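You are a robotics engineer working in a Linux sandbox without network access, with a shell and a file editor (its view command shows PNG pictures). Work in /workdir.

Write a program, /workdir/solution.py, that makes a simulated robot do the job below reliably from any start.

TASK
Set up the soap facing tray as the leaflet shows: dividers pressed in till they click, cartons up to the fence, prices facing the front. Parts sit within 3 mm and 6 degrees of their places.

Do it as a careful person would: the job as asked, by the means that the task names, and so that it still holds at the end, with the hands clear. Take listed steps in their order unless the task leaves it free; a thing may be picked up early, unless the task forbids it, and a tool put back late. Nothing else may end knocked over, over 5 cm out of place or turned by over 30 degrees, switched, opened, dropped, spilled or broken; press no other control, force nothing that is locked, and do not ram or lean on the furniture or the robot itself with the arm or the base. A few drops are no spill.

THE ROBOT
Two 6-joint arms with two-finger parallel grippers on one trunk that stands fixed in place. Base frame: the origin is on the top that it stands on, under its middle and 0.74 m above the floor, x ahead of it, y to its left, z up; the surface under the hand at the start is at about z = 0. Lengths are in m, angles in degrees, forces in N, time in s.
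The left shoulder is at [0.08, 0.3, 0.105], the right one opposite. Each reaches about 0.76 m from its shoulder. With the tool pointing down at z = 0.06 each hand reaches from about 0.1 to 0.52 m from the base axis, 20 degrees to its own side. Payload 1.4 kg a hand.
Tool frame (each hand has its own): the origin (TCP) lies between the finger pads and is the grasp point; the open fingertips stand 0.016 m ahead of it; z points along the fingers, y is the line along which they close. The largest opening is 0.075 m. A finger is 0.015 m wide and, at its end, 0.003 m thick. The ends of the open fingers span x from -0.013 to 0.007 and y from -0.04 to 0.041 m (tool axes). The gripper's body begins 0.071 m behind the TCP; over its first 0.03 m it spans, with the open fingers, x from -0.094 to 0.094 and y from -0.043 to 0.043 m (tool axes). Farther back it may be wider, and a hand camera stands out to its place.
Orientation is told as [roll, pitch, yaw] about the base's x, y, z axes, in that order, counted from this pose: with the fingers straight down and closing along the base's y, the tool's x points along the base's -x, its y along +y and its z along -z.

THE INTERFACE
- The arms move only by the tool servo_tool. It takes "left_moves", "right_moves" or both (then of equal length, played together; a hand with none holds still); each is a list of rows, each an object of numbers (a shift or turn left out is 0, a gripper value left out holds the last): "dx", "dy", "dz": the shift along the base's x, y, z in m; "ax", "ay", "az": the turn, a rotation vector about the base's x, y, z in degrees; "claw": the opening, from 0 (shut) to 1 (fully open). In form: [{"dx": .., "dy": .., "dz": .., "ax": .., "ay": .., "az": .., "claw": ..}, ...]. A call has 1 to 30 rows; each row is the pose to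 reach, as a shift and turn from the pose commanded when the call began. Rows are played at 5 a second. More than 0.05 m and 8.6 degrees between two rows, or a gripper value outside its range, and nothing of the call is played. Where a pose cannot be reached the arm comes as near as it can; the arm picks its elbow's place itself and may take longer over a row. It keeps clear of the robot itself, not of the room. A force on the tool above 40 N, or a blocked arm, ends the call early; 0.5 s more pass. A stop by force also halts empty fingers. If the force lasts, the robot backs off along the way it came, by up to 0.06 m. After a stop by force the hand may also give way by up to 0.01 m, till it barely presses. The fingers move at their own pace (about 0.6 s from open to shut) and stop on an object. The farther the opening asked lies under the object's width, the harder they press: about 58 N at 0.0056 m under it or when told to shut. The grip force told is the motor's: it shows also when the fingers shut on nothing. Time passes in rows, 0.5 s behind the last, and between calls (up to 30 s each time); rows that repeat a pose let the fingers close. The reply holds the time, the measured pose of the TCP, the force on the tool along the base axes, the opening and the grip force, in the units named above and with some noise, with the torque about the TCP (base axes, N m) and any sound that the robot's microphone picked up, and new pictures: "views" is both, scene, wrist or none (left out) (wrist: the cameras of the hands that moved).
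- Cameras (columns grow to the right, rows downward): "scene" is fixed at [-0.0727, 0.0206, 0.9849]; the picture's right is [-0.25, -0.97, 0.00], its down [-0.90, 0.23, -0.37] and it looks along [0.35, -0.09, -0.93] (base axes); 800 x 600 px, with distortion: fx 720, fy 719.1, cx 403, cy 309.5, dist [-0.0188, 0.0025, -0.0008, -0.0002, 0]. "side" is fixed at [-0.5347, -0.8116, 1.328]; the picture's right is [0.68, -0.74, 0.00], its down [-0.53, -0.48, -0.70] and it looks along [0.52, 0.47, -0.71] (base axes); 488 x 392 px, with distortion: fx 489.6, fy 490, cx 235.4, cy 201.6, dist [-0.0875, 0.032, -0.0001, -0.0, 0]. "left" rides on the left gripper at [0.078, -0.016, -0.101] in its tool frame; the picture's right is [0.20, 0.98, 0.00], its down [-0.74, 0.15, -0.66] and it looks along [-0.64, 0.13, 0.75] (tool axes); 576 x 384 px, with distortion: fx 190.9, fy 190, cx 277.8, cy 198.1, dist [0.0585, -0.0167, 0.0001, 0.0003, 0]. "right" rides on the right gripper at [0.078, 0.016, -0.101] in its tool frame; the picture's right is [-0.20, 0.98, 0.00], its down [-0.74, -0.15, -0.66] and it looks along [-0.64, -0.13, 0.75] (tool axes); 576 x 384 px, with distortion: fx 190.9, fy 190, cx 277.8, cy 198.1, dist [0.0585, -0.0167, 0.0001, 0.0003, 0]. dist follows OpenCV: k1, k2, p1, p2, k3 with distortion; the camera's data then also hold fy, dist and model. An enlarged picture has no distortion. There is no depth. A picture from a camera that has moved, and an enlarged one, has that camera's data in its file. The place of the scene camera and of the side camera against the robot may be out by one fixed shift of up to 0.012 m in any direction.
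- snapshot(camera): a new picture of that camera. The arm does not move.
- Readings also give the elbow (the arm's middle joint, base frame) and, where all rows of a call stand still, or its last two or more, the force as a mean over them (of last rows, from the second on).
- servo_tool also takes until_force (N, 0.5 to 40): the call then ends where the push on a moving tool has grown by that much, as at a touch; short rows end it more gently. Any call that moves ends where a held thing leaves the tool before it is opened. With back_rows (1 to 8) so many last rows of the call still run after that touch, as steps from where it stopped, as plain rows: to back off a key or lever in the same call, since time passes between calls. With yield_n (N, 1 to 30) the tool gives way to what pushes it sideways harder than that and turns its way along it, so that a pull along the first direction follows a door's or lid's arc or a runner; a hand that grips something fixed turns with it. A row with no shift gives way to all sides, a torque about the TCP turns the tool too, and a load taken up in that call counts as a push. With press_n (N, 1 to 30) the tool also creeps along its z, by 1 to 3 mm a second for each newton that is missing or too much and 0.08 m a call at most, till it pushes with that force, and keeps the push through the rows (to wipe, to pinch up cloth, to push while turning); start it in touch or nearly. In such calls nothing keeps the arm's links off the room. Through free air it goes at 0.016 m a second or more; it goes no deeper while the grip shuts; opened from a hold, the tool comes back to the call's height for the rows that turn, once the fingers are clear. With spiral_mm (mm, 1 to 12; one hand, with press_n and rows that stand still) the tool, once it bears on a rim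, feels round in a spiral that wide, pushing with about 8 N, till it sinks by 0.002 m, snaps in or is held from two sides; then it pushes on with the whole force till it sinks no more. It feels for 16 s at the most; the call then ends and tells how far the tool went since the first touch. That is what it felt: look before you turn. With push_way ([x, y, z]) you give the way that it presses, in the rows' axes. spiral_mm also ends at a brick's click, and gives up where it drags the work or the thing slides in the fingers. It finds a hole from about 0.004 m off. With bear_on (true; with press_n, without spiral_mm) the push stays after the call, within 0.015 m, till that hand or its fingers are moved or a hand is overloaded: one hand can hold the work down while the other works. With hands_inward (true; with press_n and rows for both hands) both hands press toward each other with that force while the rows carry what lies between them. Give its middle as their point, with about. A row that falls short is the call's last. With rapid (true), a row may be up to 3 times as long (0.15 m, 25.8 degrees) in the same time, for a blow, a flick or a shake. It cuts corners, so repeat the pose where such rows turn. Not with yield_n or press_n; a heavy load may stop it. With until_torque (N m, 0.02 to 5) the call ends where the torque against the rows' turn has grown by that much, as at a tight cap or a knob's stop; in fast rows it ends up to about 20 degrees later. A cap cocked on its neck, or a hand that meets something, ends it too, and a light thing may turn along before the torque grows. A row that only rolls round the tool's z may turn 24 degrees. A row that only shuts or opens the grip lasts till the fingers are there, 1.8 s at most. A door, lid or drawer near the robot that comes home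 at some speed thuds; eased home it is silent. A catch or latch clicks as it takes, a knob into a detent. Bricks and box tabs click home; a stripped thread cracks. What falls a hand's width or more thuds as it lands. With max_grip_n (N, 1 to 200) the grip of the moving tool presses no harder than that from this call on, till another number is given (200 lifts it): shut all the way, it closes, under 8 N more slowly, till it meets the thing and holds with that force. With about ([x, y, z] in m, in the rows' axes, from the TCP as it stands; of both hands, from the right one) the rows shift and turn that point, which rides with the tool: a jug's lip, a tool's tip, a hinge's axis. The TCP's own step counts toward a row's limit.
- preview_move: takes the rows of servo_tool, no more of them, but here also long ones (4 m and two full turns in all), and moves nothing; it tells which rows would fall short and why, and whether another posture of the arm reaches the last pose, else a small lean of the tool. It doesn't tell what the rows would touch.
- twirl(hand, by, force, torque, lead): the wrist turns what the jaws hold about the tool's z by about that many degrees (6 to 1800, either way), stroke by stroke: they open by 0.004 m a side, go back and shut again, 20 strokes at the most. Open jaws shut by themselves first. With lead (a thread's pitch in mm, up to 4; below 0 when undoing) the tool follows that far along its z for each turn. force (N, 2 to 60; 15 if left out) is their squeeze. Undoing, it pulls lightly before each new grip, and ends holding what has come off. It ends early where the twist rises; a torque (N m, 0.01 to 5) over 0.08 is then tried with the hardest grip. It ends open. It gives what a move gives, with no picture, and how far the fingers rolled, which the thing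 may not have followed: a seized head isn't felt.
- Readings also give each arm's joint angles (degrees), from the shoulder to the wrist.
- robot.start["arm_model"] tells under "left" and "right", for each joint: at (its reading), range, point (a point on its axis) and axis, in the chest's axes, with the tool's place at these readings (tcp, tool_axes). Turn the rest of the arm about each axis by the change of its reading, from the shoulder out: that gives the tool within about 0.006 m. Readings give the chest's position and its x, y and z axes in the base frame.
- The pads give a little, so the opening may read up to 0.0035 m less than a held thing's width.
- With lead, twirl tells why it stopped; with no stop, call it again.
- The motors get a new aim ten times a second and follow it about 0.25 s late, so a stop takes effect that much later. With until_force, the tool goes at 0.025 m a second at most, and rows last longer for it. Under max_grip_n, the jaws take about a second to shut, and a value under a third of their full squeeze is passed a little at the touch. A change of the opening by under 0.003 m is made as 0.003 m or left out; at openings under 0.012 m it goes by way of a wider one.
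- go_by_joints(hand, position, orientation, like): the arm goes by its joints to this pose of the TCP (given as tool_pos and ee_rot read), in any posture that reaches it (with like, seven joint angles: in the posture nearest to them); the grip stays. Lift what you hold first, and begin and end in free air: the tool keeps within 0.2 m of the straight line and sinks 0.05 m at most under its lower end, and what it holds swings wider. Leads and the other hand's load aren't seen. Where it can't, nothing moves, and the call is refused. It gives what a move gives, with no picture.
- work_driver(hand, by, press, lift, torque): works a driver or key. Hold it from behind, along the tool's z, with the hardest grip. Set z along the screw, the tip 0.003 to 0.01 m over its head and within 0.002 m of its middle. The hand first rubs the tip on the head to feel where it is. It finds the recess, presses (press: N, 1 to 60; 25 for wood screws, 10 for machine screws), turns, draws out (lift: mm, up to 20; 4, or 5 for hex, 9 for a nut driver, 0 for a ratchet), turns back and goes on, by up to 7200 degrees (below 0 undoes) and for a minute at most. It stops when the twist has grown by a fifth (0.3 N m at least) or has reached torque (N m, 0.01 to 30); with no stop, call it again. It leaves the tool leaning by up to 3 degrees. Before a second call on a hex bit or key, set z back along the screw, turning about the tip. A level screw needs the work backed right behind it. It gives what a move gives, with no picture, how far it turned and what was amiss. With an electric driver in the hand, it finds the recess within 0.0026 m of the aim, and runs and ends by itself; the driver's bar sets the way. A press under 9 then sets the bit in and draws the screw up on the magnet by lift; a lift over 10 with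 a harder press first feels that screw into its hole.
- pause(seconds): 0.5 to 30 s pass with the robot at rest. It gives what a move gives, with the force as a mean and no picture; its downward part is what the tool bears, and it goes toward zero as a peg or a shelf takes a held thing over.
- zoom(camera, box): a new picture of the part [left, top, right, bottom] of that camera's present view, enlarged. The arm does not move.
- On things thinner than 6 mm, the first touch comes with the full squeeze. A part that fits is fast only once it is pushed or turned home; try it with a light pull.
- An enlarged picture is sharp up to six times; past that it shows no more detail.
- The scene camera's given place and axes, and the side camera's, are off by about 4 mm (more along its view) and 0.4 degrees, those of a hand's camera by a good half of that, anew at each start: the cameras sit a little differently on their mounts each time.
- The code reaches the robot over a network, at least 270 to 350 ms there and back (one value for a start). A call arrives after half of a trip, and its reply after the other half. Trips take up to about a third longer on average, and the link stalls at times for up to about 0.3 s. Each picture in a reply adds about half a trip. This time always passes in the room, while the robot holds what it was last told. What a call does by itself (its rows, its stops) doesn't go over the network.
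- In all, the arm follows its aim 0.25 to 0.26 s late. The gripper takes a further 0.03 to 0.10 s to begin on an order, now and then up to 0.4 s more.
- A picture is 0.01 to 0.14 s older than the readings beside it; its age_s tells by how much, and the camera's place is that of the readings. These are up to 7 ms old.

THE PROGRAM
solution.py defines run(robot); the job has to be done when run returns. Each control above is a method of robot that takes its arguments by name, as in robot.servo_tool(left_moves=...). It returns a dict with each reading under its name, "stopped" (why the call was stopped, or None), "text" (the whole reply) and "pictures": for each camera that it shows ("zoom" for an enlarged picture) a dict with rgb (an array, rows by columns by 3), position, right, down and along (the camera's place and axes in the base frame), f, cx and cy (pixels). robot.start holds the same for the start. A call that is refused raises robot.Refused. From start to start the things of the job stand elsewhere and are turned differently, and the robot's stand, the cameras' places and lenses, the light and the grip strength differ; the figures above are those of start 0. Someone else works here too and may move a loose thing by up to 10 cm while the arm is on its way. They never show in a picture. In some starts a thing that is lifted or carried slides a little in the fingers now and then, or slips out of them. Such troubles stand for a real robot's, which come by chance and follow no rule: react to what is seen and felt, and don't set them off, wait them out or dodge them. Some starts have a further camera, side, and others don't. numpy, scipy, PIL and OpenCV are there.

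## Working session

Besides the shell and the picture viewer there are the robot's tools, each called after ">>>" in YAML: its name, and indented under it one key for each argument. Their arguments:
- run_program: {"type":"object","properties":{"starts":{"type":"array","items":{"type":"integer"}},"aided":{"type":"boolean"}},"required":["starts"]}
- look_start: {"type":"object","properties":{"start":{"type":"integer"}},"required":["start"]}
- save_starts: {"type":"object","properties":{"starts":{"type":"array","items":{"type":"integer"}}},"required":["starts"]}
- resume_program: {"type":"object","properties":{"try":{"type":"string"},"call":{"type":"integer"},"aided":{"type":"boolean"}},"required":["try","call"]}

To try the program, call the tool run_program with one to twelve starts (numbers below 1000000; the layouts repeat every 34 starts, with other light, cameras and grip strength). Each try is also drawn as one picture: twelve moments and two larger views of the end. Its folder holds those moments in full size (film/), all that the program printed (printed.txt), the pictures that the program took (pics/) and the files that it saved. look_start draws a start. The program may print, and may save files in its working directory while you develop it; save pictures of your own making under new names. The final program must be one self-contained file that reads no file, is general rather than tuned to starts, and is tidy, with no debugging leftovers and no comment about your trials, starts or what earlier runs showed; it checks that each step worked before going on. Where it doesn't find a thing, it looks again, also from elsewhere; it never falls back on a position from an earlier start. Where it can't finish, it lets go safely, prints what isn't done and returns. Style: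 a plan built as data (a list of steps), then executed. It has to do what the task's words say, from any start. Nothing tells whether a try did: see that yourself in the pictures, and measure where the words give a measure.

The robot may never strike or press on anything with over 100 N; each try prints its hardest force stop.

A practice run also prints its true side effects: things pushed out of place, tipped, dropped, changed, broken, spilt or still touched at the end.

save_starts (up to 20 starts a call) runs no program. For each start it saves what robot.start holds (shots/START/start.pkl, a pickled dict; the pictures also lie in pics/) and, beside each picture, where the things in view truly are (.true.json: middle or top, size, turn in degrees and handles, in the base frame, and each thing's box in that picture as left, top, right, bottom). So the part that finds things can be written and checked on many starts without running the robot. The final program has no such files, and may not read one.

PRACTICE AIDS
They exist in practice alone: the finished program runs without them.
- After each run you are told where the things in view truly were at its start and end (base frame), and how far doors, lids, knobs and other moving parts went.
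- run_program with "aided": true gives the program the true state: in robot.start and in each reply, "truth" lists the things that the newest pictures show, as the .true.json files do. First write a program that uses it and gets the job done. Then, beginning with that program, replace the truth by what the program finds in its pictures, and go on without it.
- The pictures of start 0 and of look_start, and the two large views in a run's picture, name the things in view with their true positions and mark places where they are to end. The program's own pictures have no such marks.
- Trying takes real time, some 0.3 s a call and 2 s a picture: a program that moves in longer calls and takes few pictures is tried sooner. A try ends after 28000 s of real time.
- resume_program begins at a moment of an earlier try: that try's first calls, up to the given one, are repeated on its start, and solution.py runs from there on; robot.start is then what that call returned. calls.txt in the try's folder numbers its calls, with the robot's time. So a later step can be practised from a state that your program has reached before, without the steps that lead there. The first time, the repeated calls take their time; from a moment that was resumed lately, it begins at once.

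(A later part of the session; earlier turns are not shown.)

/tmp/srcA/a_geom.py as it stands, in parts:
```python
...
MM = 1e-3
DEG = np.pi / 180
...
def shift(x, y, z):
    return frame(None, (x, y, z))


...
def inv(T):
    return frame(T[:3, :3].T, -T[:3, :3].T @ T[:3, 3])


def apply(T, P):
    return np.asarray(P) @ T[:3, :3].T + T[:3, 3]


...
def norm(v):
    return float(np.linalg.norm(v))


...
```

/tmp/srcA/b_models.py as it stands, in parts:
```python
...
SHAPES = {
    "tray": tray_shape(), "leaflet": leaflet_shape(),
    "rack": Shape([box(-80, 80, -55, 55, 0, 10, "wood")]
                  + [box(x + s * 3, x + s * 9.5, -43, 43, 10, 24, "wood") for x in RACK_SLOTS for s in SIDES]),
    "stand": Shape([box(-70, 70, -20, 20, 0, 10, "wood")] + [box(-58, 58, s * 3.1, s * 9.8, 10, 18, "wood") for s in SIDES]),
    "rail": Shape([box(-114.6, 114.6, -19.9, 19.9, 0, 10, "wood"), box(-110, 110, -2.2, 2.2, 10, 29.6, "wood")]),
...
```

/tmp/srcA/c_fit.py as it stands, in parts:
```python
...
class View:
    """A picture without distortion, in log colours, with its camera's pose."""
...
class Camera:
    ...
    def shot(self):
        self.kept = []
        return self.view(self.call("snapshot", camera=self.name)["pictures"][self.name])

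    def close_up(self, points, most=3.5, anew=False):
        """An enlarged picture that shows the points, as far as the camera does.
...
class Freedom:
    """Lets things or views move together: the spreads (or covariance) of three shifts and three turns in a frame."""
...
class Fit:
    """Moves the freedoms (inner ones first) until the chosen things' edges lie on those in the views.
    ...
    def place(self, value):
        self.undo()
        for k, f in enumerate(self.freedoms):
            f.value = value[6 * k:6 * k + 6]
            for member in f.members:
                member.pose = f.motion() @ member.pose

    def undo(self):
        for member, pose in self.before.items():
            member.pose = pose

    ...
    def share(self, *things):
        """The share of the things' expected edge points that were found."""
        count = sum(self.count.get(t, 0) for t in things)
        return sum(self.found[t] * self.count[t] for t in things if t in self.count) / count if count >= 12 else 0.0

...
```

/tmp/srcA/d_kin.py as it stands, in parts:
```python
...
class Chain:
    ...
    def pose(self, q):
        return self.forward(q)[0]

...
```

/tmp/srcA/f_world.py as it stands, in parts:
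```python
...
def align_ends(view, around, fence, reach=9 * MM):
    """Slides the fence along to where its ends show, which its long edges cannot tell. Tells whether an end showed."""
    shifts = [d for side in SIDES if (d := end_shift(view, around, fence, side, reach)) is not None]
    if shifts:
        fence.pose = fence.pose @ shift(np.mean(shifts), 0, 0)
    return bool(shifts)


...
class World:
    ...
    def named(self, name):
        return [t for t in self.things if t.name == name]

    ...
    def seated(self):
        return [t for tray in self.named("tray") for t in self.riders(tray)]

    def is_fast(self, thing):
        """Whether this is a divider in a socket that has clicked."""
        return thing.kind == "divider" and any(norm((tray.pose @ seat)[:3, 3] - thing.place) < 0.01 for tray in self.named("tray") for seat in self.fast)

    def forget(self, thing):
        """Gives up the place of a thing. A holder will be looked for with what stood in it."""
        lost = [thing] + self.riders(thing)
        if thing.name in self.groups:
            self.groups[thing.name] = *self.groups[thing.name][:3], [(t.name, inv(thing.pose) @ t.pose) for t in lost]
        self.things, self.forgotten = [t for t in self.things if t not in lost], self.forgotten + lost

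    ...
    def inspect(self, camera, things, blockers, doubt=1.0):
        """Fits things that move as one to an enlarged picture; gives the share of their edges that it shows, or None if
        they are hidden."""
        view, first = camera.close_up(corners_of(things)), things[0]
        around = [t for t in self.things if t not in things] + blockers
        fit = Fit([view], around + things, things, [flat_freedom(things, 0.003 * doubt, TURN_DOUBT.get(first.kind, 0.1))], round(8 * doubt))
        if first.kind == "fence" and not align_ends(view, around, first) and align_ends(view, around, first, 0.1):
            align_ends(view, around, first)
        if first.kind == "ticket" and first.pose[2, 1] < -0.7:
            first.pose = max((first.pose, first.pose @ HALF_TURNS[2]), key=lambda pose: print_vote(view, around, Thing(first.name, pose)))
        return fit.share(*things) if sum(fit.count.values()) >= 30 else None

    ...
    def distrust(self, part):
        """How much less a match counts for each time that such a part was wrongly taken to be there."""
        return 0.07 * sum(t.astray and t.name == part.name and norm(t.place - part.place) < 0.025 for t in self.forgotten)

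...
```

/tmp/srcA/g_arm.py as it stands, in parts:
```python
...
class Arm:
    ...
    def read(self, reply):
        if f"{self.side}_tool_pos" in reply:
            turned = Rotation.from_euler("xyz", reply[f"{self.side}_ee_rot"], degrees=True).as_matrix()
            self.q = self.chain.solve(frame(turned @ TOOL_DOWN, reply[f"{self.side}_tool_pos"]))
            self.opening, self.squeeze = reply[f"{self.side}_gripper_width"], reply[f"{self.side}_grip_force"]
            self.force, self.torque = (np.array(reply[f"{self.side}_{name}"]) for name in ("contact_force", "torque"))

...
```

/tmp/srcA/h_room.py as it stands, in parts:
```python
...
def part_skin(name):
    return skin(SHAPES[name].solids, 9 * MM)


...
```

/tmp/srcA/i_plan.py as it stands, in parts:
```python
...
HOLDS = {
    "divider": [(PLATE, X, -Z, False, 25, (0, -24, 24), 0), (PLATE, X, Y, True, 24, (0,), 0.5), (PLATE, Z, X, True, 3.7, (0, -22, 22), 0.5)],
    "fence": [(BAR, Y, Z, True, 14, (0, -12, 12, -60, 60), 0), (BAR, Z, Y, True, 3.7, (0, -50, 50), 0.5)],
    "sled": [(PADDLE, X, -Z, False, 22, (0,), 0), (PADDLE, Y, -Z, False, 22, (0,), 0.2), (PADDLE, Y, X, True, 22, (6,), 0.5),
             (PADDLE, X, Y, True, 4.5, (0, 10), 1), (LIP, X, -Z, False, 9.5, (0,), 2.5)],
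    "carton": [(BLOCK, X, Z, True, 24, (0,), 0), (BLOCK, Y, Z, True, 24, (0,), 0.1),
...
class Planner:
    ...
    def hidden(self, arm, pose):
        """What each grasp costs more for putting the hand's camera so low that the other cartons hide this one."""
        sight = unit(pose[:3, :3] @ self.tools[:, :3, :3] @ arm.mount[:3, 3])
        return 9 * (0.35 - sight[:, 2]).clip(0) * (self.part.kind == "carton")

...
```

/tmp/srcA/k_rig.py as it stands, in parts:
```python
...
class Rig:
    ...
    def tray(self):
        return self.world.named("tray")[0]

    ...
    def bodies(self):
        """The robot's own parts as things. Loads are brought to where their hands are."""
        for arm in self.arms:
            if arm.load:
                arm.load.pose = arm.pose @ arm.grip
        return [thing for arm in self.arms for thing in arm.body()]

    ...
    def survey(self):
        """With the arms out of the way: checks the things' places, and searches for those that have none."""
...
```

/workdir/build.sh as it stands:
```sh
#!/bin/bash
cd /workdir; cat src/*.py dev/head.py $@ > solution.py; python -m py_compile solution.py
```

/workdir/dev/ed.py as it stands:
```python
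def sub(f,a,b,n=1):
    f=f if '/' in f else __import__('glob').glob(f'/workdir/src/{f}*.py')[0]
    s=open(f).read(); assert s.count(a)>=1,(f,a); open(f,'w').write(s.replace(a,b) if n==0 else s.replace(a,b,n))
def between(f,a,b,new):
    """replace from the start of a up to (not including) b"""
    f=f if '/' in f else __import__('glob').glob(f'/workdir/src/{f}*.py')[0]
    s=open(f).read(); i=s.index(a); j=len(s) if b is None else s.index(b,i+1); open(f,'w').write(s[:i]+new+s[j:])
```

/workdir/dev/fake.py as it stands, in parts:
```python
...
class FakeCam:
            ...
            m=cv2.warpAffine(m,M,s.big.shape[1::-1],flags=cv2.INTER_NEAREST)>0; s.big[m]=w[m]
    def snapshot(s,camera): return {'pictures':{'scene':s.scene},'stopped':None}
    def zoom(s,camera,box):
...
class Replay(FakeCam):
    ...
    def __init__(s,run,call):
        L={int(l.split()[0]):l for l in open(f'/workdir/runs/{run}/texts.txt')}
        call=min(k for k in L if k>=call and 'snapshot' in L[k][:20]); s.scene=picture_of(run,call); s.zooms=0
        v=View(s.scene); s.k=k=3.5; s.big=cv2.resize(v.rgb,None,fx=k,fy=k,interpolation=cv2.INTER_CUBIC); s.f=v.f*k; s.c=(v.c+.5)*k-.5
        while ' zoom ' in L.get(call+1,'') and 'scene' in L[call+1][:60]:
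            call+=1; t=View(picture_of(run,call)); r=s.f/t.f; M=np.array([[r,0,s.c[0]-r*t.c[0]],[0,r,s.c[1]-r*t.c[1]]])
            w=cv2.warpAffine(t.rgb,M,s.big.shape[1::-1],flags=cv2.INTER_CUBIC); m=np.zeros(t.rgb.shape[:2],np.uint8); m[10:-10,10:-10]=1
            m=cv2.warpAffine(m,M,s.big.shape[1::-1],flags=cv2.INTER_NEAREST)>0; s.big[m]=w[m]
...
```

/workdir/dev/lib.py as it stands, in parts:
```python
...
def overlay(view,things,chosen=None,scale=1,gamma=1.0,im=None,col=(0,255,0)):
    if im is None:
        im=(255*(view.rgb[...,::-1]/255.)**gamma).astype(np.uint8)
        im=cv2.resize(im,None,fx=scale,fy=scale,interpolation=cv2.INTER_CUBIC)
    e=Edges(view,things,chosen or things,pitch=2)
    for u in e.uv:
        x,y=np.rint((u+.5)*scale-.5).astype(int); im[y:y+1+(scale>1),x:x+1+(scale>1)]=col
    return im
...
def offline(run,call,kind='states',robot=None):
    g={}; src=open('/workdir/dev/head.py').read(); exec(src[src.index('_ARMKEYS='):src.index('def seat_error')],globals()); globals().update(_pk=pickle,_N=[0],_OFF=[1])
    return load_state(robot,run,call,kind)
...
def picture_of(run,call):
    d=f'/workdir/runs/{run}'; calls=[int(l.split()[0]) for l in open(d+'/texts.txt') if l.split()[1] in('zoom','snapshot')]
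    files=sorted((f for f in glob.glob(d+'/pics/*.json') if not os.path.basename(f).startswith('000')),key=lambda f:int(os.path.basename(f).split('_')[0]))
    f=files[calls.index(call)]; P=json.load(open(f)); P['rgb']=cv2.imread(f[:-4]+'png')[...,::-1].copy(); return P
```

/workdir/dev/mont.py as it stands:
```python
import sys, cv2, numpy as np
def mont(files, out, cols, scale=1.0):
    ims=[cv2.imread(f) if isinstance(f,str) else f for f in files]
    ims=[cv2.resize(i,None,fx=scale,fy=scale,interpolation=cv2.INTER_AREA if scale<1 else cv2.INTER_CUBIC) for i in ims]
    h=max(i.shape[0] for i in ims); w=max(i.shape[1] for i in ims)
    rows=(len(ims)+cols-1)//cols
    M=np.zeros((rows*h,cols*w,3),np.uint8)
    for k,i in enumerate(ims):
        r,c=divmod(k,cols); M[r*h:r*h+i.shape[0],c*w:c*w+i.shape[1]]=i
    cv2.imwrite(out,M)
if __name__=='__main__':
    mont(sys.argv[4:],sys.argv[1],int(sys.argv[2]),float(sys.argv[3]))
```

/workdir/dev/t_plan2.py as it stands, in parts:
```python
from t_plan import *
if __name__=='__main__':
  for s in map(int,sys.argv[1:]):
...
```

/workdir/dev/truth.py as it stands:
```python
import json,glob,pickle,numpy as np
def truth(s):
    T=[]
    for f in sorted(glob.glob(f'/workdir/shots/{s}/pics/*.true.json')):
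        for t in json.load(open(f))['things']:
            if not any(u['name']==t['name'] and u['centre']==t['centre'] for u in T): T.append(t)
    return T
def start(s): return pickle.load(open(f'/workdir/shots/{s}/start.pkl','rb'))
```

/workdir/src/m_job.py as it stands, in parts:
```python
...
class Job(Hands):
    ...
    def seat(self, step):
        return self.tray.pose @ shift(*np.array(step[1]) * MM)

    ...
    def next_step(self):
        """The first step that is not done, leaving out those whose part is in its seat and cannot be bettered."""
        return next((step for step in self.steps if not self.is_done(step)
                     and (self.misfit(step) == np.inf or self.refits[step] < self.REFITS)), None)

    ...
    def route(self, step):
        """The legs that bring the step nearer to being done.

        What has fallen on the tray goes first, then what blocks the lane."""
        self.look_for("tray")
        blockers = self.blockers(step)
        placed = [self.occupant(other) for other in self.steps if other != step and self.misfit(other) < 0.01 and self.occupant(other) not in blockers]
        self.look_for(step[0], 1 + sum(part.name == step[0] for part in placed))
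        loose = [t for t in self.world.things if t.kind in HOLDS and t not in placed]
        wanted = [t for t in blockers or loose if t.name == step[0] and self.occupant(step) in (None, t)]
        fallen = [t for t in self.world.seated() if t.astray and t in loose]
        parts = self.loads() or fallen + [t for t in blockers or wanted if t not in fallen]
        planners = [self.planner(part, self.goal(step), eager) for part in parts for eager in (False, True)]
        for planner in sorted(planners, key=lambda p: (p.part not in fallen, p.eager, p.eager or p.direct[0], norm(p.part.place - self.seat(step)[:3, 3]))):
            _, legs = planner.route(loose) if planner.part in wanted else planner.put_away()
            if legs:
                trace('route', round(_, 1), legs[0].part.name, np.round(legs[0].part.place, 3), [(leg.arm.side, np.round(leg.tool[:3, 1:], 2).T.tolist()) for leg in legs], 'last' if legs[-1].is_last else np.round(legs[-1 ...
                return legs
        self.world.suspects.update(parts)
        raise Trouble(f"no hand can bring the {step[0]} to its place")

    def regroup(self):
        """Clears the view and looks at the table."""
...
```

```bash
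cd /workdir/dev; export OMP_NUM_THREADS=1; ls ../runs/035_start188/pics | sort -n | grep png | tail -60 | tr '\n' ' '; cat > t_188.py <<'EOF'
from fake import *
def pic(run,call):
    d=f'/workdir/runs/{run}'; calls=[int(l.split()[0]) for l in open(d+'/calls.txt') if l.split()[0].isdigit() and l.split()[3] in('zoom','snapshot')]
    files=sorted((f for f in glob.glob(d+'/pics/*.json') if not os.path.basename(f).startswith('000')),key=lambda f:int(os.path.basename(f).split('_')[0]))
    f=files[calls.index(call)]; P=json.load(open(f)); P['rgb']=cv2.imread(f[:-4]+'png')[...,::-1].copy(); return P
class Tidy(Replay):
    def __init__(s,run,call,zooms): s.load(run,call,zooms)
    def load(s,run,call,zooms):
        s.scene=pic(run,call); s.zooms=0
        v=View(s.scene); s.k=k=3.5; s.big=cv2.resize(v.rgb,None,fx=k,fy=k,interpolation=cv2.INTER_CUBIC); s.f=v.f*k; s.c=(v.c+.5)*k-.5
        for c in zooms:
            t=View(pic(run,c)); r=s.f/t.f; M=np.array([[r,0,s.c[0]-r*t.c[0]],[0,r,s.c[1]-r*t.c[1]]])
            w=cv2.warpAffine(t.rgb,M,s.big.shape[1::-1],flags=cv2.INTER_CUBIC); m=np.zeros(t.rgb.shape[:2],np.uint8); m[10:-10,10:-10]=1
            m=cv2.warpAffine(m,M,s.big.shape[1::-1],flags=cv2.INTER_NEAREST)>0; s.big[m]=w[m]
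def show(J):
    for t in J.world.things:
        if t.kind in HOLDS and t.kind!='divider': print('  ',t.name,np.round(apply(inv(J.tray.pose),t.place)*1000,1),np.round(t.pose[2,:3],2),'ASTRAY'*t.astray)
if __name__=='__main__':
    R=Tidy('035_start188',562,[563,564]); J=offline('036_start188',591,robot=R)
    c=min(J.world.named('pink carton'),key=lambda t:norm(t.place[:2]-(0.18,-0.14))); c.pose=shift(0.3,0,0.15); J.world.forget(c)
    J.survey(); show(J); print(J.next_step())
    if 'one' not in sys.argv:
      other=[t for t in J.world.named('pink carton') if not t.astray][0]; other.pose=J.seat(J.next_step())
      R.load('035_start188',609,range(610,615)); J.survey(); show(J); print(J.next_step())
    v=J.scene.close_up(J.tray.corners); cv2.imwrite('../v/a.png',overlay(v,J.world.things))
EOF
time python t_188.py x 2>&1 | cut -c1-200
```

```text
553_zoom.png 559_zoom.png 566_zoom.png 570_zoom.png 573_zoom.png 575_zoom.png 588_scene.png 589_zoom.png 592_zoom.png 594_zoom.png 610_scene.png 611_zoom.png 612_zoom.png 614_zoom.png 616_zoom.png 625_zoom.png 631_zoom.png 634_zoom.png 639_zoom.png 641_zoom.png 658_scene.png 659_zoom.png 660_zoom.png 661_zoom.png 662_zoom.png 663_zoom.png 664_scene.png 665_zoom.png 666_scene.png 667_zoom.png 668_scene.png 669_zoom.png 670_scene.png 671_zoom.png 672_scene.png 673_zoom.png 674_scene.png 675_zoom.png 676_scene.png 677_zoom.png 678_scene.png 679_zoom.png 680_scene.png 681_zoom.png 682_scene.png 683_zoom.png 684_scene.png 685_zoom.png 686_scene.png 687_zoom.png 688_scene.png 689_zoom.png 690_scene.png 691_zoom.png 692_scene.png 693_zoom.png 694_scene.png 695_zoom.png 696_scene.png 697_zoom.png    seated tray 0.59 0.2 [ 0.4  0.1 -1.4] 
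   end -1 0.92 0.3 2089
   end 1 0.04 8.7 2058
   seated fence 0.31 0.2 [0.2 0.2 0.2] 
   seated sled 0.61 0.2 [-1.8  0.2  9.4] 
   seated sled 0.88 0.2 [ 0.9 -0.1  0.5] 
   seated sled 0.75 0.2 [-1.4  0.6  7. ] 
   seated green ticket 0.85 0.2 [  1.4   1.2 -20.2] 
   seated yellow ticket 0.38 0.29 [  3.    0.3 -12. ] 
   seated pink ticket 0.75 0.2 [ 0.9  1.6 -0.2] 
   flips pink carton 0.02 [0.87 0.54] [0.89 0.54]
   flips pink carton 0.02 [0.36 0.41] [0.38 0.41]
   flips pink carton 0.02 [0.27 0.27] [0.29 0.27]
   flips pink carton 0.02 [0.86 0.37] [0.88 0.37]
   flips pink carton 0.02 [0.86 0.47] [0.88 0.47]
   flips pink carton 0.02 [0.37 0.39] [0.39 0.39]
   flips pink carton 0.02 [0.33 0.29] [0.35 0.29]
   flips pink carton 0.02 [0.26 0.16] [0.28 0.16]
astray pink (469, 309) 0.8 [1884, 1865, 1837, 1826] [(0.87, 'carton', [289.0, -117.0, 37.0], [0.2, 0.6, 0.8]), (0.85, 'carton', [288.0, -117.0, 38.0], [0.2, 0.6, 0.8]), (0.84, 'carton', [288.0, -117.0
   fence [ -0.5 -49.1  27.5] [-0.  0.  1.] 
   sled [  0.5 -21.4  37. ] [-0.  0.  1.] 
   sled [-70.4 -20.3  37. ] [-0.  0.  1.] 
   sled [ 69.8 -21.   37. ] [-0.  0.  1.] 
   pink carton [216.2  71.8  36. ] [ 0. -0.  1.] 
   green carton [207.8 -64.3  36. ] [-0.  0.  1.] 
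   green carton [244.1  12.7  36. ] [-0.  0.  1.] 
   green ticket [  0.3 -48.6  40. ] [-0.  0.  1.] 
   yellow carton [259.6 199.7  36. ] [-0. -0.  1.] 
   yellow carton [ 247.  -202.5   36. ] [0. 0. 1.] 
   yellow ticket [ 70.4 -46.8  40. ] [-0.  0.  1.] 
   pink ticket [-71.2 -48.8  40. ] [-0.  0.  1.] 
   pink carton [109.1 -75.   39.6] [0.21 0.59 0.78] ASTRAY
('pink carton', (-70, -27.8, 50))
   seated tray 0.75 0.2 [-0.1 -0.   1.2] 
   end -1 0.92 0.3 2099
   seated fence 0.28 0.2 [ 0.1 -0.  -0.5] 
   seated sled 0.64 0.2 [0.1 0.  0.3] 
   seated sled 0.9 0.2 [ 0.2  0.1 -1.4] 
   seated sled 0.71 0.2 [ 0.1 -0.1  1.3] 
   seated pink carton 0.89 0.2 [0.2 1.  5. ] 
   seated green ticket 0.83 0.2 [0.1 0.1 0. ] 
   seated yellow ticket 0.5 0.2 [ 0.1  0.1 -2.4] 
   seated pink ticket 0.69 0.2 [-0.4 -0.1 -0.2] 
   fence [ -0.5 -48.9  27.5] [-0. -0.  1.] 
   sled [  0.5 -21.2  37. ] [-0. -0.  1.] 
   sled [-70.5 -20.   37. ] [-0. -0.  1.] 
   sled [ 69.9 -20.9  37. ] [-0. -0.  1.] 
   pink carton [-71.  -27.6  50. ] [-0. -0.  1.] 
   green carton [207.7 -64.4  36. ] [-0.  0.  1.] 
   green carton [244.   12.5  36. ] [-0.  0.  1.] 
   green ticket [  0.2 -48.5  40. ] [-0. -0.  1.] 
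   yellow carton [259.7 199.5  36. ] [-0. -0.  1.] 
   yellow carton [ 246.7 -202.7   36. ] [0. 0. 1.] 
   yellow ticket [ 70.3 -46.7  40. ] [-0. -0.  1.] 
   pink ticket [-71.1 -49.2  40. ] [-0. -0.  1.] 
   pink carton [108.9 -75.   39.6] [0.21 0.59 0.78] ASTRAY
('green carton', (0, -27.8, 50))
real	0m3.396s
user	0m3.377s
sys	0m0.112s
```

```bash
cd /workdir/dev; export OMP_NUM_THREADS=1; grep -h "seated fence\|inspect fence" ../runs/034_*/trace.txt | awk '{print $4}' | sort -n | awk '{a[NR]=$1} END{print NR, a[1], a[int(NR*.02)], a[int(NR*.1)], a[int(NR*.5)], a[NR]}'; cat > t_188b.py <<'EOF'
from t_188 import *
S=pic('035_start188',609); ims=[]
for c in (563,564,610,611,612,613,614,616,618):
    p=pic('035_start188',c); z=p['f']/S['f']; l=S['cx']+.5-(p['cx']+.5)/z; t=S['cy']+.5-(p['cy']+.5)/z
    print(c,np.round([l,t,l+800/z,t+p['rgb'].shape[0]/z]),round(z,1)); ims.append(cv2.resize(p['rgb'][...,::-1],(400,300)))
cv2.imwrite('../v/b.png',np.vstack([np.hstack(ims[k:k+3]) for k in (0,3,6)]))
EOF
python t_188b.py; grep -n "class Camera" -A48 ../src/c_fit.py ../src/a_geom.py | cut -d- -f3- | head -70
```

```text
178 0.54 0.54 0.63 0.87 0.98
563 [285. 178. 515. 350.] 3.5
564 [403. 246. 537. 347.] 6.0
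610 [285. 178. 515. 350.] 3.5
611 [275. 228. 409. 329.] 6.0
612 [308. 231. 444. 334.] 5.9
613 [295. 227. 443. 339.] 5.4
614 [301. 225. 456. 342.] 5.2
616 [285. 178. 515. 350.] 3.5
618 [285. 178. 515. 350.] 3.5
../src/c_fit.py:55:class Camera:
    """Takes pictures and enlarged parts of them. `locate` tells the camera's true pose, given a picture or none.

    `table` is the tone that the table has in them."""

    def __init__(self, call, name, picture, locate):
        self.call, self.name, self.locate, self.table = call, name, locate, np.zeros(3, np.float32)
        self.whole, self.bend, self.kept = View(picture), picture["dist"][:2] if "dist" in picture else (0, 0), []

    def view(self, picture):
        view = View(picture)
        view.pose = self.locate(view)
        return view

    def shot(self):
        self.kept = []
        return self.view(self.call("snapshot", camera=self.name)["pictures"][self.name])

    def close_up(self, points, most=3.5, anew=False):
        """An enlarged picture that shows the points, as far as the camera does.

        Earlier ones serve until the next shot."""
        whole = self.whole
        whole.pose = self.locate(None)
        uv = whole.project(points)[0]
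        r2 = np.minimum((((uv - whole.c) / whole.f) ** 2).sum(1, keepdims=True), 3)
        uv = np.clip(whole.c + (uv - whole.c) * (1 + self.bend[0] * r2 + self.bend[1] * r2 ** 2), 0, whole.size - 1)
        lo, hi = uv.min(0), uv.max(0)
        size = np.rint(whole.size * np.clip(((hi - lo + 30) / whole.size).max(), 1 / most, 1))
        self.kept = [] if anew else self.kept
        for corner, span, view in self.kept:
            shows_all = (corner <= np.maximum(lo - 10, 0)) & (corner + span >= np.minimum(hi + 10, whole.size))
            if span[0] < 1.3 * size[0] and shows_all.all():
                view.pose = whole.pose
                return view
        corner = np.clip(np.rint((lo + hi - size) / 2), 0, whole.size - size)
        reply = self.call("zoom", camera=self.name, box=[int(v) for v in (*corner, *(corner + size))])
        self.kept.append((corner, size, self.view(reply["pictures"]["zoom"])))
        return self.kept[-1][2]


def cast(view, things, uv):
    """For each pixel: the depth, the thing's number, the paint and the normal of what is seen there."""
    eye, d = view.pose[:3, 3], view.rays(uv)
    depth = np.where(d[:, 2] < -1e-6, -eye[2] / np.minimum(d[:, 2], -1e-6), 9.0)
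    owner, paint = np.full(len(uv), -1), np.zeros(len(uv), int)
    normal = np.tile(Z, (len(uv), 1))
    order = np.argsort(uv[:, 0])
    us, vs = uv[order, 0], uv[order, 1]
```

View /workdir/v/b.png

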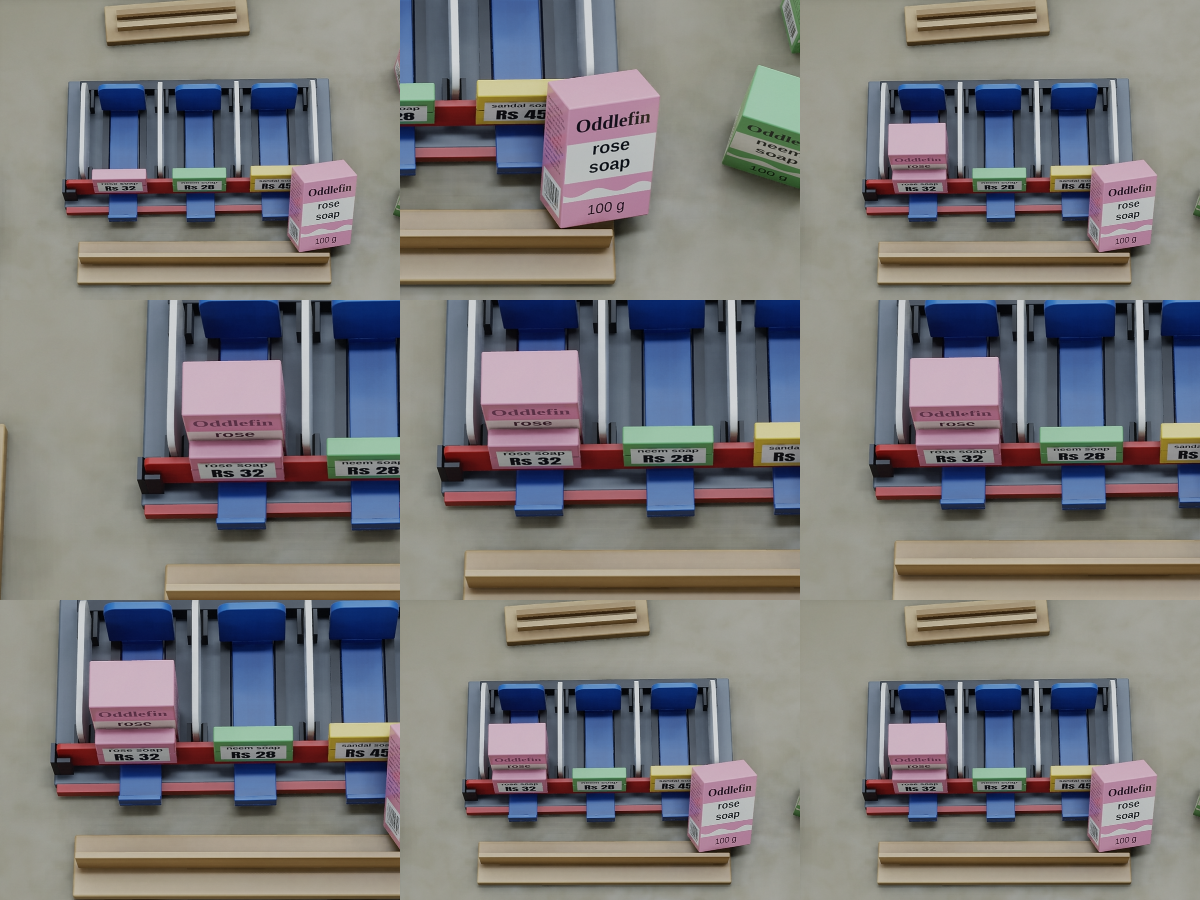

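```bash
cd /workdir/dev; export OMP_NUM_THREADS=1; grep -h "seated fence\|inspect fence" ../runs/036_start188/trace.txt | awk '{printf "%s ", $4}'; cat > t_188c.py <<'EOF'
from t_188 import *
ims=[]
for call,z in ((540,[541]),(562,[563,564]),(609,range(610,615))):
    R=Tidy('035_start188',call,z); J=offline('036_start188',591,robot=R); W=J.world
    J.scene.shot(); b=J.bodies()
    if call>540:
        c=min(W.named('pink carton'),key=lambda t:norm(t.place[:2]-(0.18,-0.14))); c.pose=shift(0.3,0,0.15); W.forget(c)
    J.survey(); f=W.named('fence')[0]; v=J.scene.close_up(J.tray.corners)
    ims.append(overlay(v,W.things,[f],scale=2)[600:950,200:1500])
    fr=Freedom([f],f.pose,(0,2*MM,2*MM,3*DEG,1.5*DEG,1*DEG)); fit=Fit([v],W.things,[f],[fr],8); print('free',fit.share(f),fr.change*(1e3,1e3,1e3,57,57,57))
cv2.imwrite('../v/b.png',np.vstack(ims))
EOF
python t_188c.py x | grep -v flips | grep "fence\|free"
```

```text
0.96 0.94 0.83 0.86 0.88 0.79 0.84 0.74 0.75 0.73 0.73 0.75    seated fence 0.84 0.2 [ 0.2 -0.3  0.9] 
free 0.9733840304182508 [-0.   -1.24  3.09 -0.45  0.09  0.05]
   seated fence 0.31 0.2 [0.2 0.2 0.2] 
free 0.9761194029850745 [-0.   -0.63  1.15 -3.39  0.53  0.23]
   seated fence 0.36 0.2 [ 0.4 -0.1 -0.2] 
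free 0.966789667896679 [-0.   -0.63  1.08 -3.56  0.34  0.25]
```

View /workdir/v/b.png

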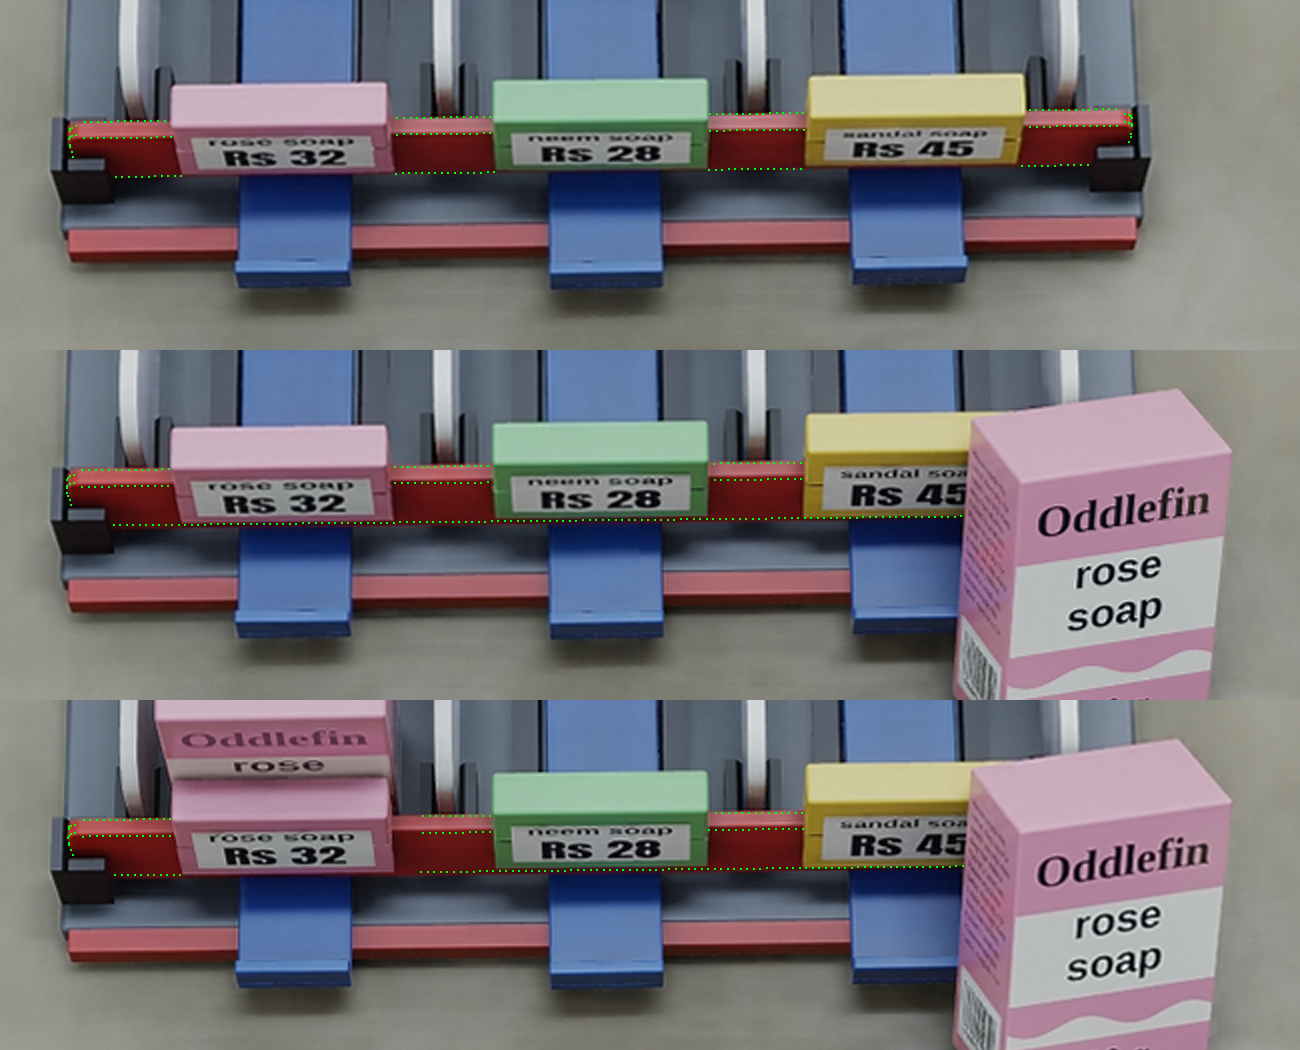

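```bash
cd /workdir/dev; export OMP_NUM_THREADS=1; cat ed.py; cp -r ../src ../dev/src_035; cat > /tmp/e.py <<'EOF'
import sys; sys.path.insert(0,'/workdir/dev')
def sub(f,a,b):
    p='/workdir/src/'+f; s=open(p).read(); assert s.count(a)==1,(f,a,s.count(a)); open(p,'w').write(s.replace(a,b))
sub('f_world.py','''    def is_fast(self, thing):''','''    def fallen(self):
        """The parts that lie astray in the tray or against it."""
        def touches(tray, part):
            return (np.abs(apply(inv(tray.pose) @ part.pose, part_skin(part.name))[:, :2]) < tray.shape.hi[:2] + 5 * MM).all(1).any()

        return [t for tray in self.named("tray") for t in self.things if t.astray and touches(tray, t)]

    def is_fast(self, thing):''')
sub('f_world.py','''            align_ends(view, around, first)
        if first.kind == "ticket"''','''            align_ends(view, around, first)
        if first.kind == "fence":
            fit = Fit([view], around + things, things, [Freedom(things, first.pose, (0, MM, 0, 3 * DEG, 0, 0.2 * DEG))], 5)
            fit.undo()
        if first.kind == "ticket"''')
sub('f_world.py','''        """Fits things that move as one to an enlarged picture; gives the share of their edges that it shows, or None if
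        they are hidden."""''','''        """Fits things that move as one to an enlarged picture; gives the share of their edges that it shows, or None if
        they are hidden. The fence may lean in its slots."""''')
sub('f_world.py','''        """How much less a match counts for each time that such a part was wrongly taken to be there."""
        return 0.07 * sum(t.astray and t.name == part.name and norm(t.place - part.place) < 0.025 for t in self.forgotten)''',
'''        """How much less a match counts: if no such part has been lost, and for each time that one was wrongly taken to
        be there."""
        lost = [t for t in self.forgotten if t.name == part.name]
        return 0.2 * all(t.astray for t in lost) + 0.07 * sum(t.astray and norm(t.place - part.place) < 0.025 for t in lost)''')
sub('m_job.py','''[t for t in self.world.seated() if t.astray and t in loose]''','''[t for t in self.world.fallen() if t in loose]''')
sub('m_job.py','''        self.world.suspects.update(parts)
''','''        self.world.suspects.update(parts)
        for part in (part for part in parts if part.astray):
            self.world.forget(part)
''')
sub('m_job.py','''        What has fallen on the tray goes first, then what blocks the lane."""''','''        What has fallen on the tray goes first, then what blocks the lane. With no route, the parts are looked at anew."""''')
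EOF
python /tmp/e.py; python t_188c.py x | grep -v flips | grep "fence\|free"; python t_188.py x | tail -4; grep -n "def part_skin" -A8 ../src/*.py
```

```text
def sub(f,a,b,n=1):
    f=f if '/' in f else __import__('glob').glob(f'/workdir/src/{f}*.py')[0]
    s=open(f).read(); assert s.count(a)>=1,(f,a); open(f,'w').write(s.replace(a,b) if n==0 else s.replace(a,b,n))
def between(f,a,b,new):
    """replace from the start of a up to (not including) b"""
    f=f if '/' in f else __import__('glob').glob(f'/workdir/src/{f}*.py')[0]
    s=open(f).read(); i=s.index(a); j=len(s) if b is None else s.index(b,i+1); open(f,'w').write(s[:i]+new+s[j:])
   seated fence 0.93 0.2 [ 0.2 -0.3  0.9] 
free 0.9733840304182508 [-0.   -1.24  3.09 -0.45  0.09  0.05]
   seated fence 0.78 0.2 [0.2 0.2 0.2] 
free 0.9761194029850745 [-0.   -0.63  1.15 -3.39  0.53  0.23]
   seated fence 0.78 0.2 [ 0.4 -0.1 -0.2] 
free 0.966789667896679 [-0.   -0.63  1.08 -3.56  0.34  0.25]
   yellow ticket [ 70.3 -46.7  40. ] [-0. -0.  1.] 
   pink ticket [-71.1 -49.2  40. ] [-0. -0.  1.] 
   pink carton [108.9 -75.   39.6] [0.21 0.59 0.78] ASTRAY
('green carton', (0, -27.8, 50))
../src/h_room.py:24:def part_skin(name):
../src/h_room.py-25-    return skin(SHAPES[name].solids, 9 * MM)
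../src/h_room.py-26-
../src/h_room.py-27-
../src/h_room.py-28-def clearances(points, things, limit):
../src/h_room.py-29-    """How far each point is from the nearest thing (somewhat less off its corners), up to the limit."""
../src/h_room.py-30-    flat = points.reshape(-1, 3)
../src/h_room.py-31-    x, y, z = np.ascontiguousarray(flat.T)
../src/h_room.py-32-    lo, hi = np.array([x.min(), y.min(), z.min()]), np.array([x.max(), y.max(), z.max()])
```

```bash
cd /workdir/dev; export OMP_NUM_THREADS=1; cat > /tmp/e.py <<'EOF'
import sys; sys.path.insert(0,'/workdir/dev')
from ed import *
between('f_world','''    def distrust(self, part):''','''    def find_slotted''','''    def distrust(self, part):
        """How much less a match counts: if no such part can have gone astray yet, and for each time that one was
        wrongly taken to be there."""
        lost = [t for t in self.forgotten if t.name == part.name]
        unlikely = part.shape.solids[0].paint not in self.backdrop and all(t.astray for t in lost)
        return 0.2 * unlikely + 0.07 * sum(t.astray and norm(t.place - part.place) < 0.025 for t in lost)

''')
EOF
python /tmp/e.py; python - <<'EOF'
from lib import *
print({n:s.solids[0].paint for n,s in SHAPES.items()})
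EOF
sed -n 1585,1660p ../runs/036_start177/trace.txt | grep -v flips | cut -c1-200; grep -n " 63[6-9] \|^63[6-9] \|^64[0-9] " ../runs/036_start177/texts.txt | cut -c1-110
```

```text
{'tray': 'plate', 'leaflet': 'unknown', 'rack': 'wood', 'stand': 'wood', 'rail': 'wood', 'divider': 'white', 'fence': 'red', 'sled': 'blue', 'pink ticket': 'pink', 'green ticket': 'green', 'yellow ticket': 'yellow', 'pink carton': 'pink', 'green carton': 'green', 'yellow carton': 'yellow'}
[643] astray yellow (212, 100) 0.53 [466, 308, 304, 304] [(0.16, 'ticket', [517.0, 365.0, 27.0], [0.6, 0.6, 0.6]), (0.15, 'ticket', [516.0, 365.0, 29.0], [0.9, -0.2, 0.5]), (0.14, 'ticket', [521.0, 36
[644] astray yellow (192, 63) 0.38 [275, 273, 271, 269] [(0.54, 'ticket', [591.0, 458.0, 19.0], [0.0, -0.4, 0.9]), (0.42, 'ticket', [580.0, 452.0, 27.0], [-0.8, 0.5, 0.4]), (0.38, 'ticket', [579.0, 45
[644] astray yellow (140, 86) 0.9 [1572, 1567, 1557, 1536] [(0.21, 'carton', [469.0, 524.0, 41.0], [0.5, 0.8, 0.5]), (0.18, 'carton', [473.0, 531.0, 22.0], [-1.0, -0.0, -0.1]), (0.17, 'carton', [473.0
[644] astray yellow (247, 116) 0.84 [860, 855, 831, 826] [(0.4, 'carton', [501.0, 264.0, 44.0], [0.5, -0.0, -0.9]), (0.23, 'carton', [496.0, 269.0, 42.0], [-0.7, 0.1, 0.7]), (0.21, 'carton', [501.0, 2
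[644] astray yellow (170, 98) 0.55 [1379, 1369, 1333, 1302] [(0.16, 'carton', [483.0, 501.0, 25.0], [1.0, -0.0, 0.0]), (0.15, 'carton', [481.0, 492.0, 29.0], [0.7, 0.7, -0.0]), (0.14, 'carton', [472.0
[644] astray yellow (212, 100) 0.53 [466] [(0.11, 'carton', [519.0, 304.0, 25.0], [-1.0, 0.0, -0.0])]
[644] astray yellow (115, 66) 0.29 [1556, 1521, 1443, 1435] [(0.19, 'carton', [478.0, 541.0, 28.0], [1.0, -0.0, 0.0]), (0.17, 'carton', [475.0, 527.0, 40.0], [0.1, -0.8, -0.6]), (0.16, 'carton', [471.
[644] TROUBLE no hand can bring the yellow ticket to its place
[648]    seated tray 0.79 0.2 [-0. -0. -0.] 
[648]    end -1 0.82 -0.6 1236
[648]    end 1 0.85 0.3 1356
[648]    seated fence 0.96 0.2 [0.  0.  0.2]  true [  0.7 -49.2  28. ] tilt 0 est-true [-0.2  0.2 -0.5]
[648]    seated sled 0.91 0.2 [-0.1  0.   2.6]  true [-69.1 -20.2  37. ] tilt 0 est-true [-0.7 -0.5 -0. ]
[648]    seated sled 0.85 0.2 [-0.  -0.   0.3]  true [ 70.8 -19.9  37. ] tilt 0 est-true [-0.4 -0.5 -0. ]
[648]    seated sled 0.5 0.2 [ 0.   0.3 -1.9]  true [  0.3 -20.1  37. ] tilt 0 est-true [ 0.1  0.1 -0. ]
[648]    seated pink ticket 0.64 0.2 [ 0.   0.1 -0.3]  true [-69.8 -48.5  40. ] tilt 0 est-true [-0.1 -0.3 -0. ]
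[648]    seated green ticket 0.55 0.2 [ 0.1 -0.1  8.8]  true [  0.7 -49.2  40. ] tilt 0 est-true [-0.6  0.  -0. ]
[649]    inspect yellow ticket 0.49 0.42 [ 0.  -0.1 -1.1] 
[649] pink []
[649]     []
[649] yellow [('carton', 0.86), ('carton', 0.83), ('carton', 0.81), ('carton', 0.49)]
[649]     [('carton', 0.49, 0.62), ('carton', 0.53, 0.59), ('carton', 0.59, 0.63)]
[649] astray pink (219, 114) 0.2 [] []
[649] astray pink (91, 72) 0.18 [27, 27, 25, 25] []
[649] astray pink (179, 109) 0.16 [] []
[649] astray pink (193, 74) 0.13 [] []
[649] astray pink (166, 23) 0.07 [] []
636:636 zoom {'camera': 'scene', 'box': [181, 69, 314, 169]} 5.97 times; it has an f, cx and cy of its own
637:637 servo_tool {'left_moves': 30} time_s: 1309.7 | left_tool_pos: [0.3128, 0.2164, 0.2206] | left_ee_rot: 
638:638 servo_tool {'left_moves': 10} time_s: 1312.6 | left_tool_pos: [0.2111, 0.0703, 0.2131] | left_ee_rot: 
639:639 snapshot {'camera': 'scene'} taken
640:640 zoom {'camera': 'scene', 'box': [132, 39, 361, 210]} 3.48 times; it has an f, cx and cy of its own
641:641 zoom {'camera': 'scene', 'box': [31, 10, 260, 181]} 3.46 times; it has an f, cx and cy of its own
642:642 zoom {'camera': 'scene', 'box': [69, 36, 202, 136]} 5.95 times; it has an f, cx and cy of its own
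643:643 zoom {'camera': 'scene', 'box': [181, 69, 314, 169]} 5.97 times; it has an f, cx and cy of its own
644:644 zoom {'camera': 'scene', 'box': [126, 13, 259, 113]} 5.95 times; it has an f, cx and cy of its own
645:645 servo_tool {'left_moves': 30} time_s: 1340.3 | left_tool_pos: [0.1325, 0.54, 0.2397] | left_ee_rot: [9
646:646 servo_tool {'left_moves': 9} time_s: 1343.0 | left_tool_pos: [-0.0045, 0.541, 0.247] | left_ee_rot: [-
647:647 snapshot {'camera': 'scene'} taken
648:648 zoom {'camera': 'scene', 'box': [316, 184, 545, 355]} 3.49 times; it has an f, cx and cy of its own
649:649 zoom {'camera': 'scene', 'box': [78, 0, 307, 171]} 3.47 times; it has an f, cx and cy of its own
```

```bash
cd /workdir; ./build.sh
```

```text
(no output)
```

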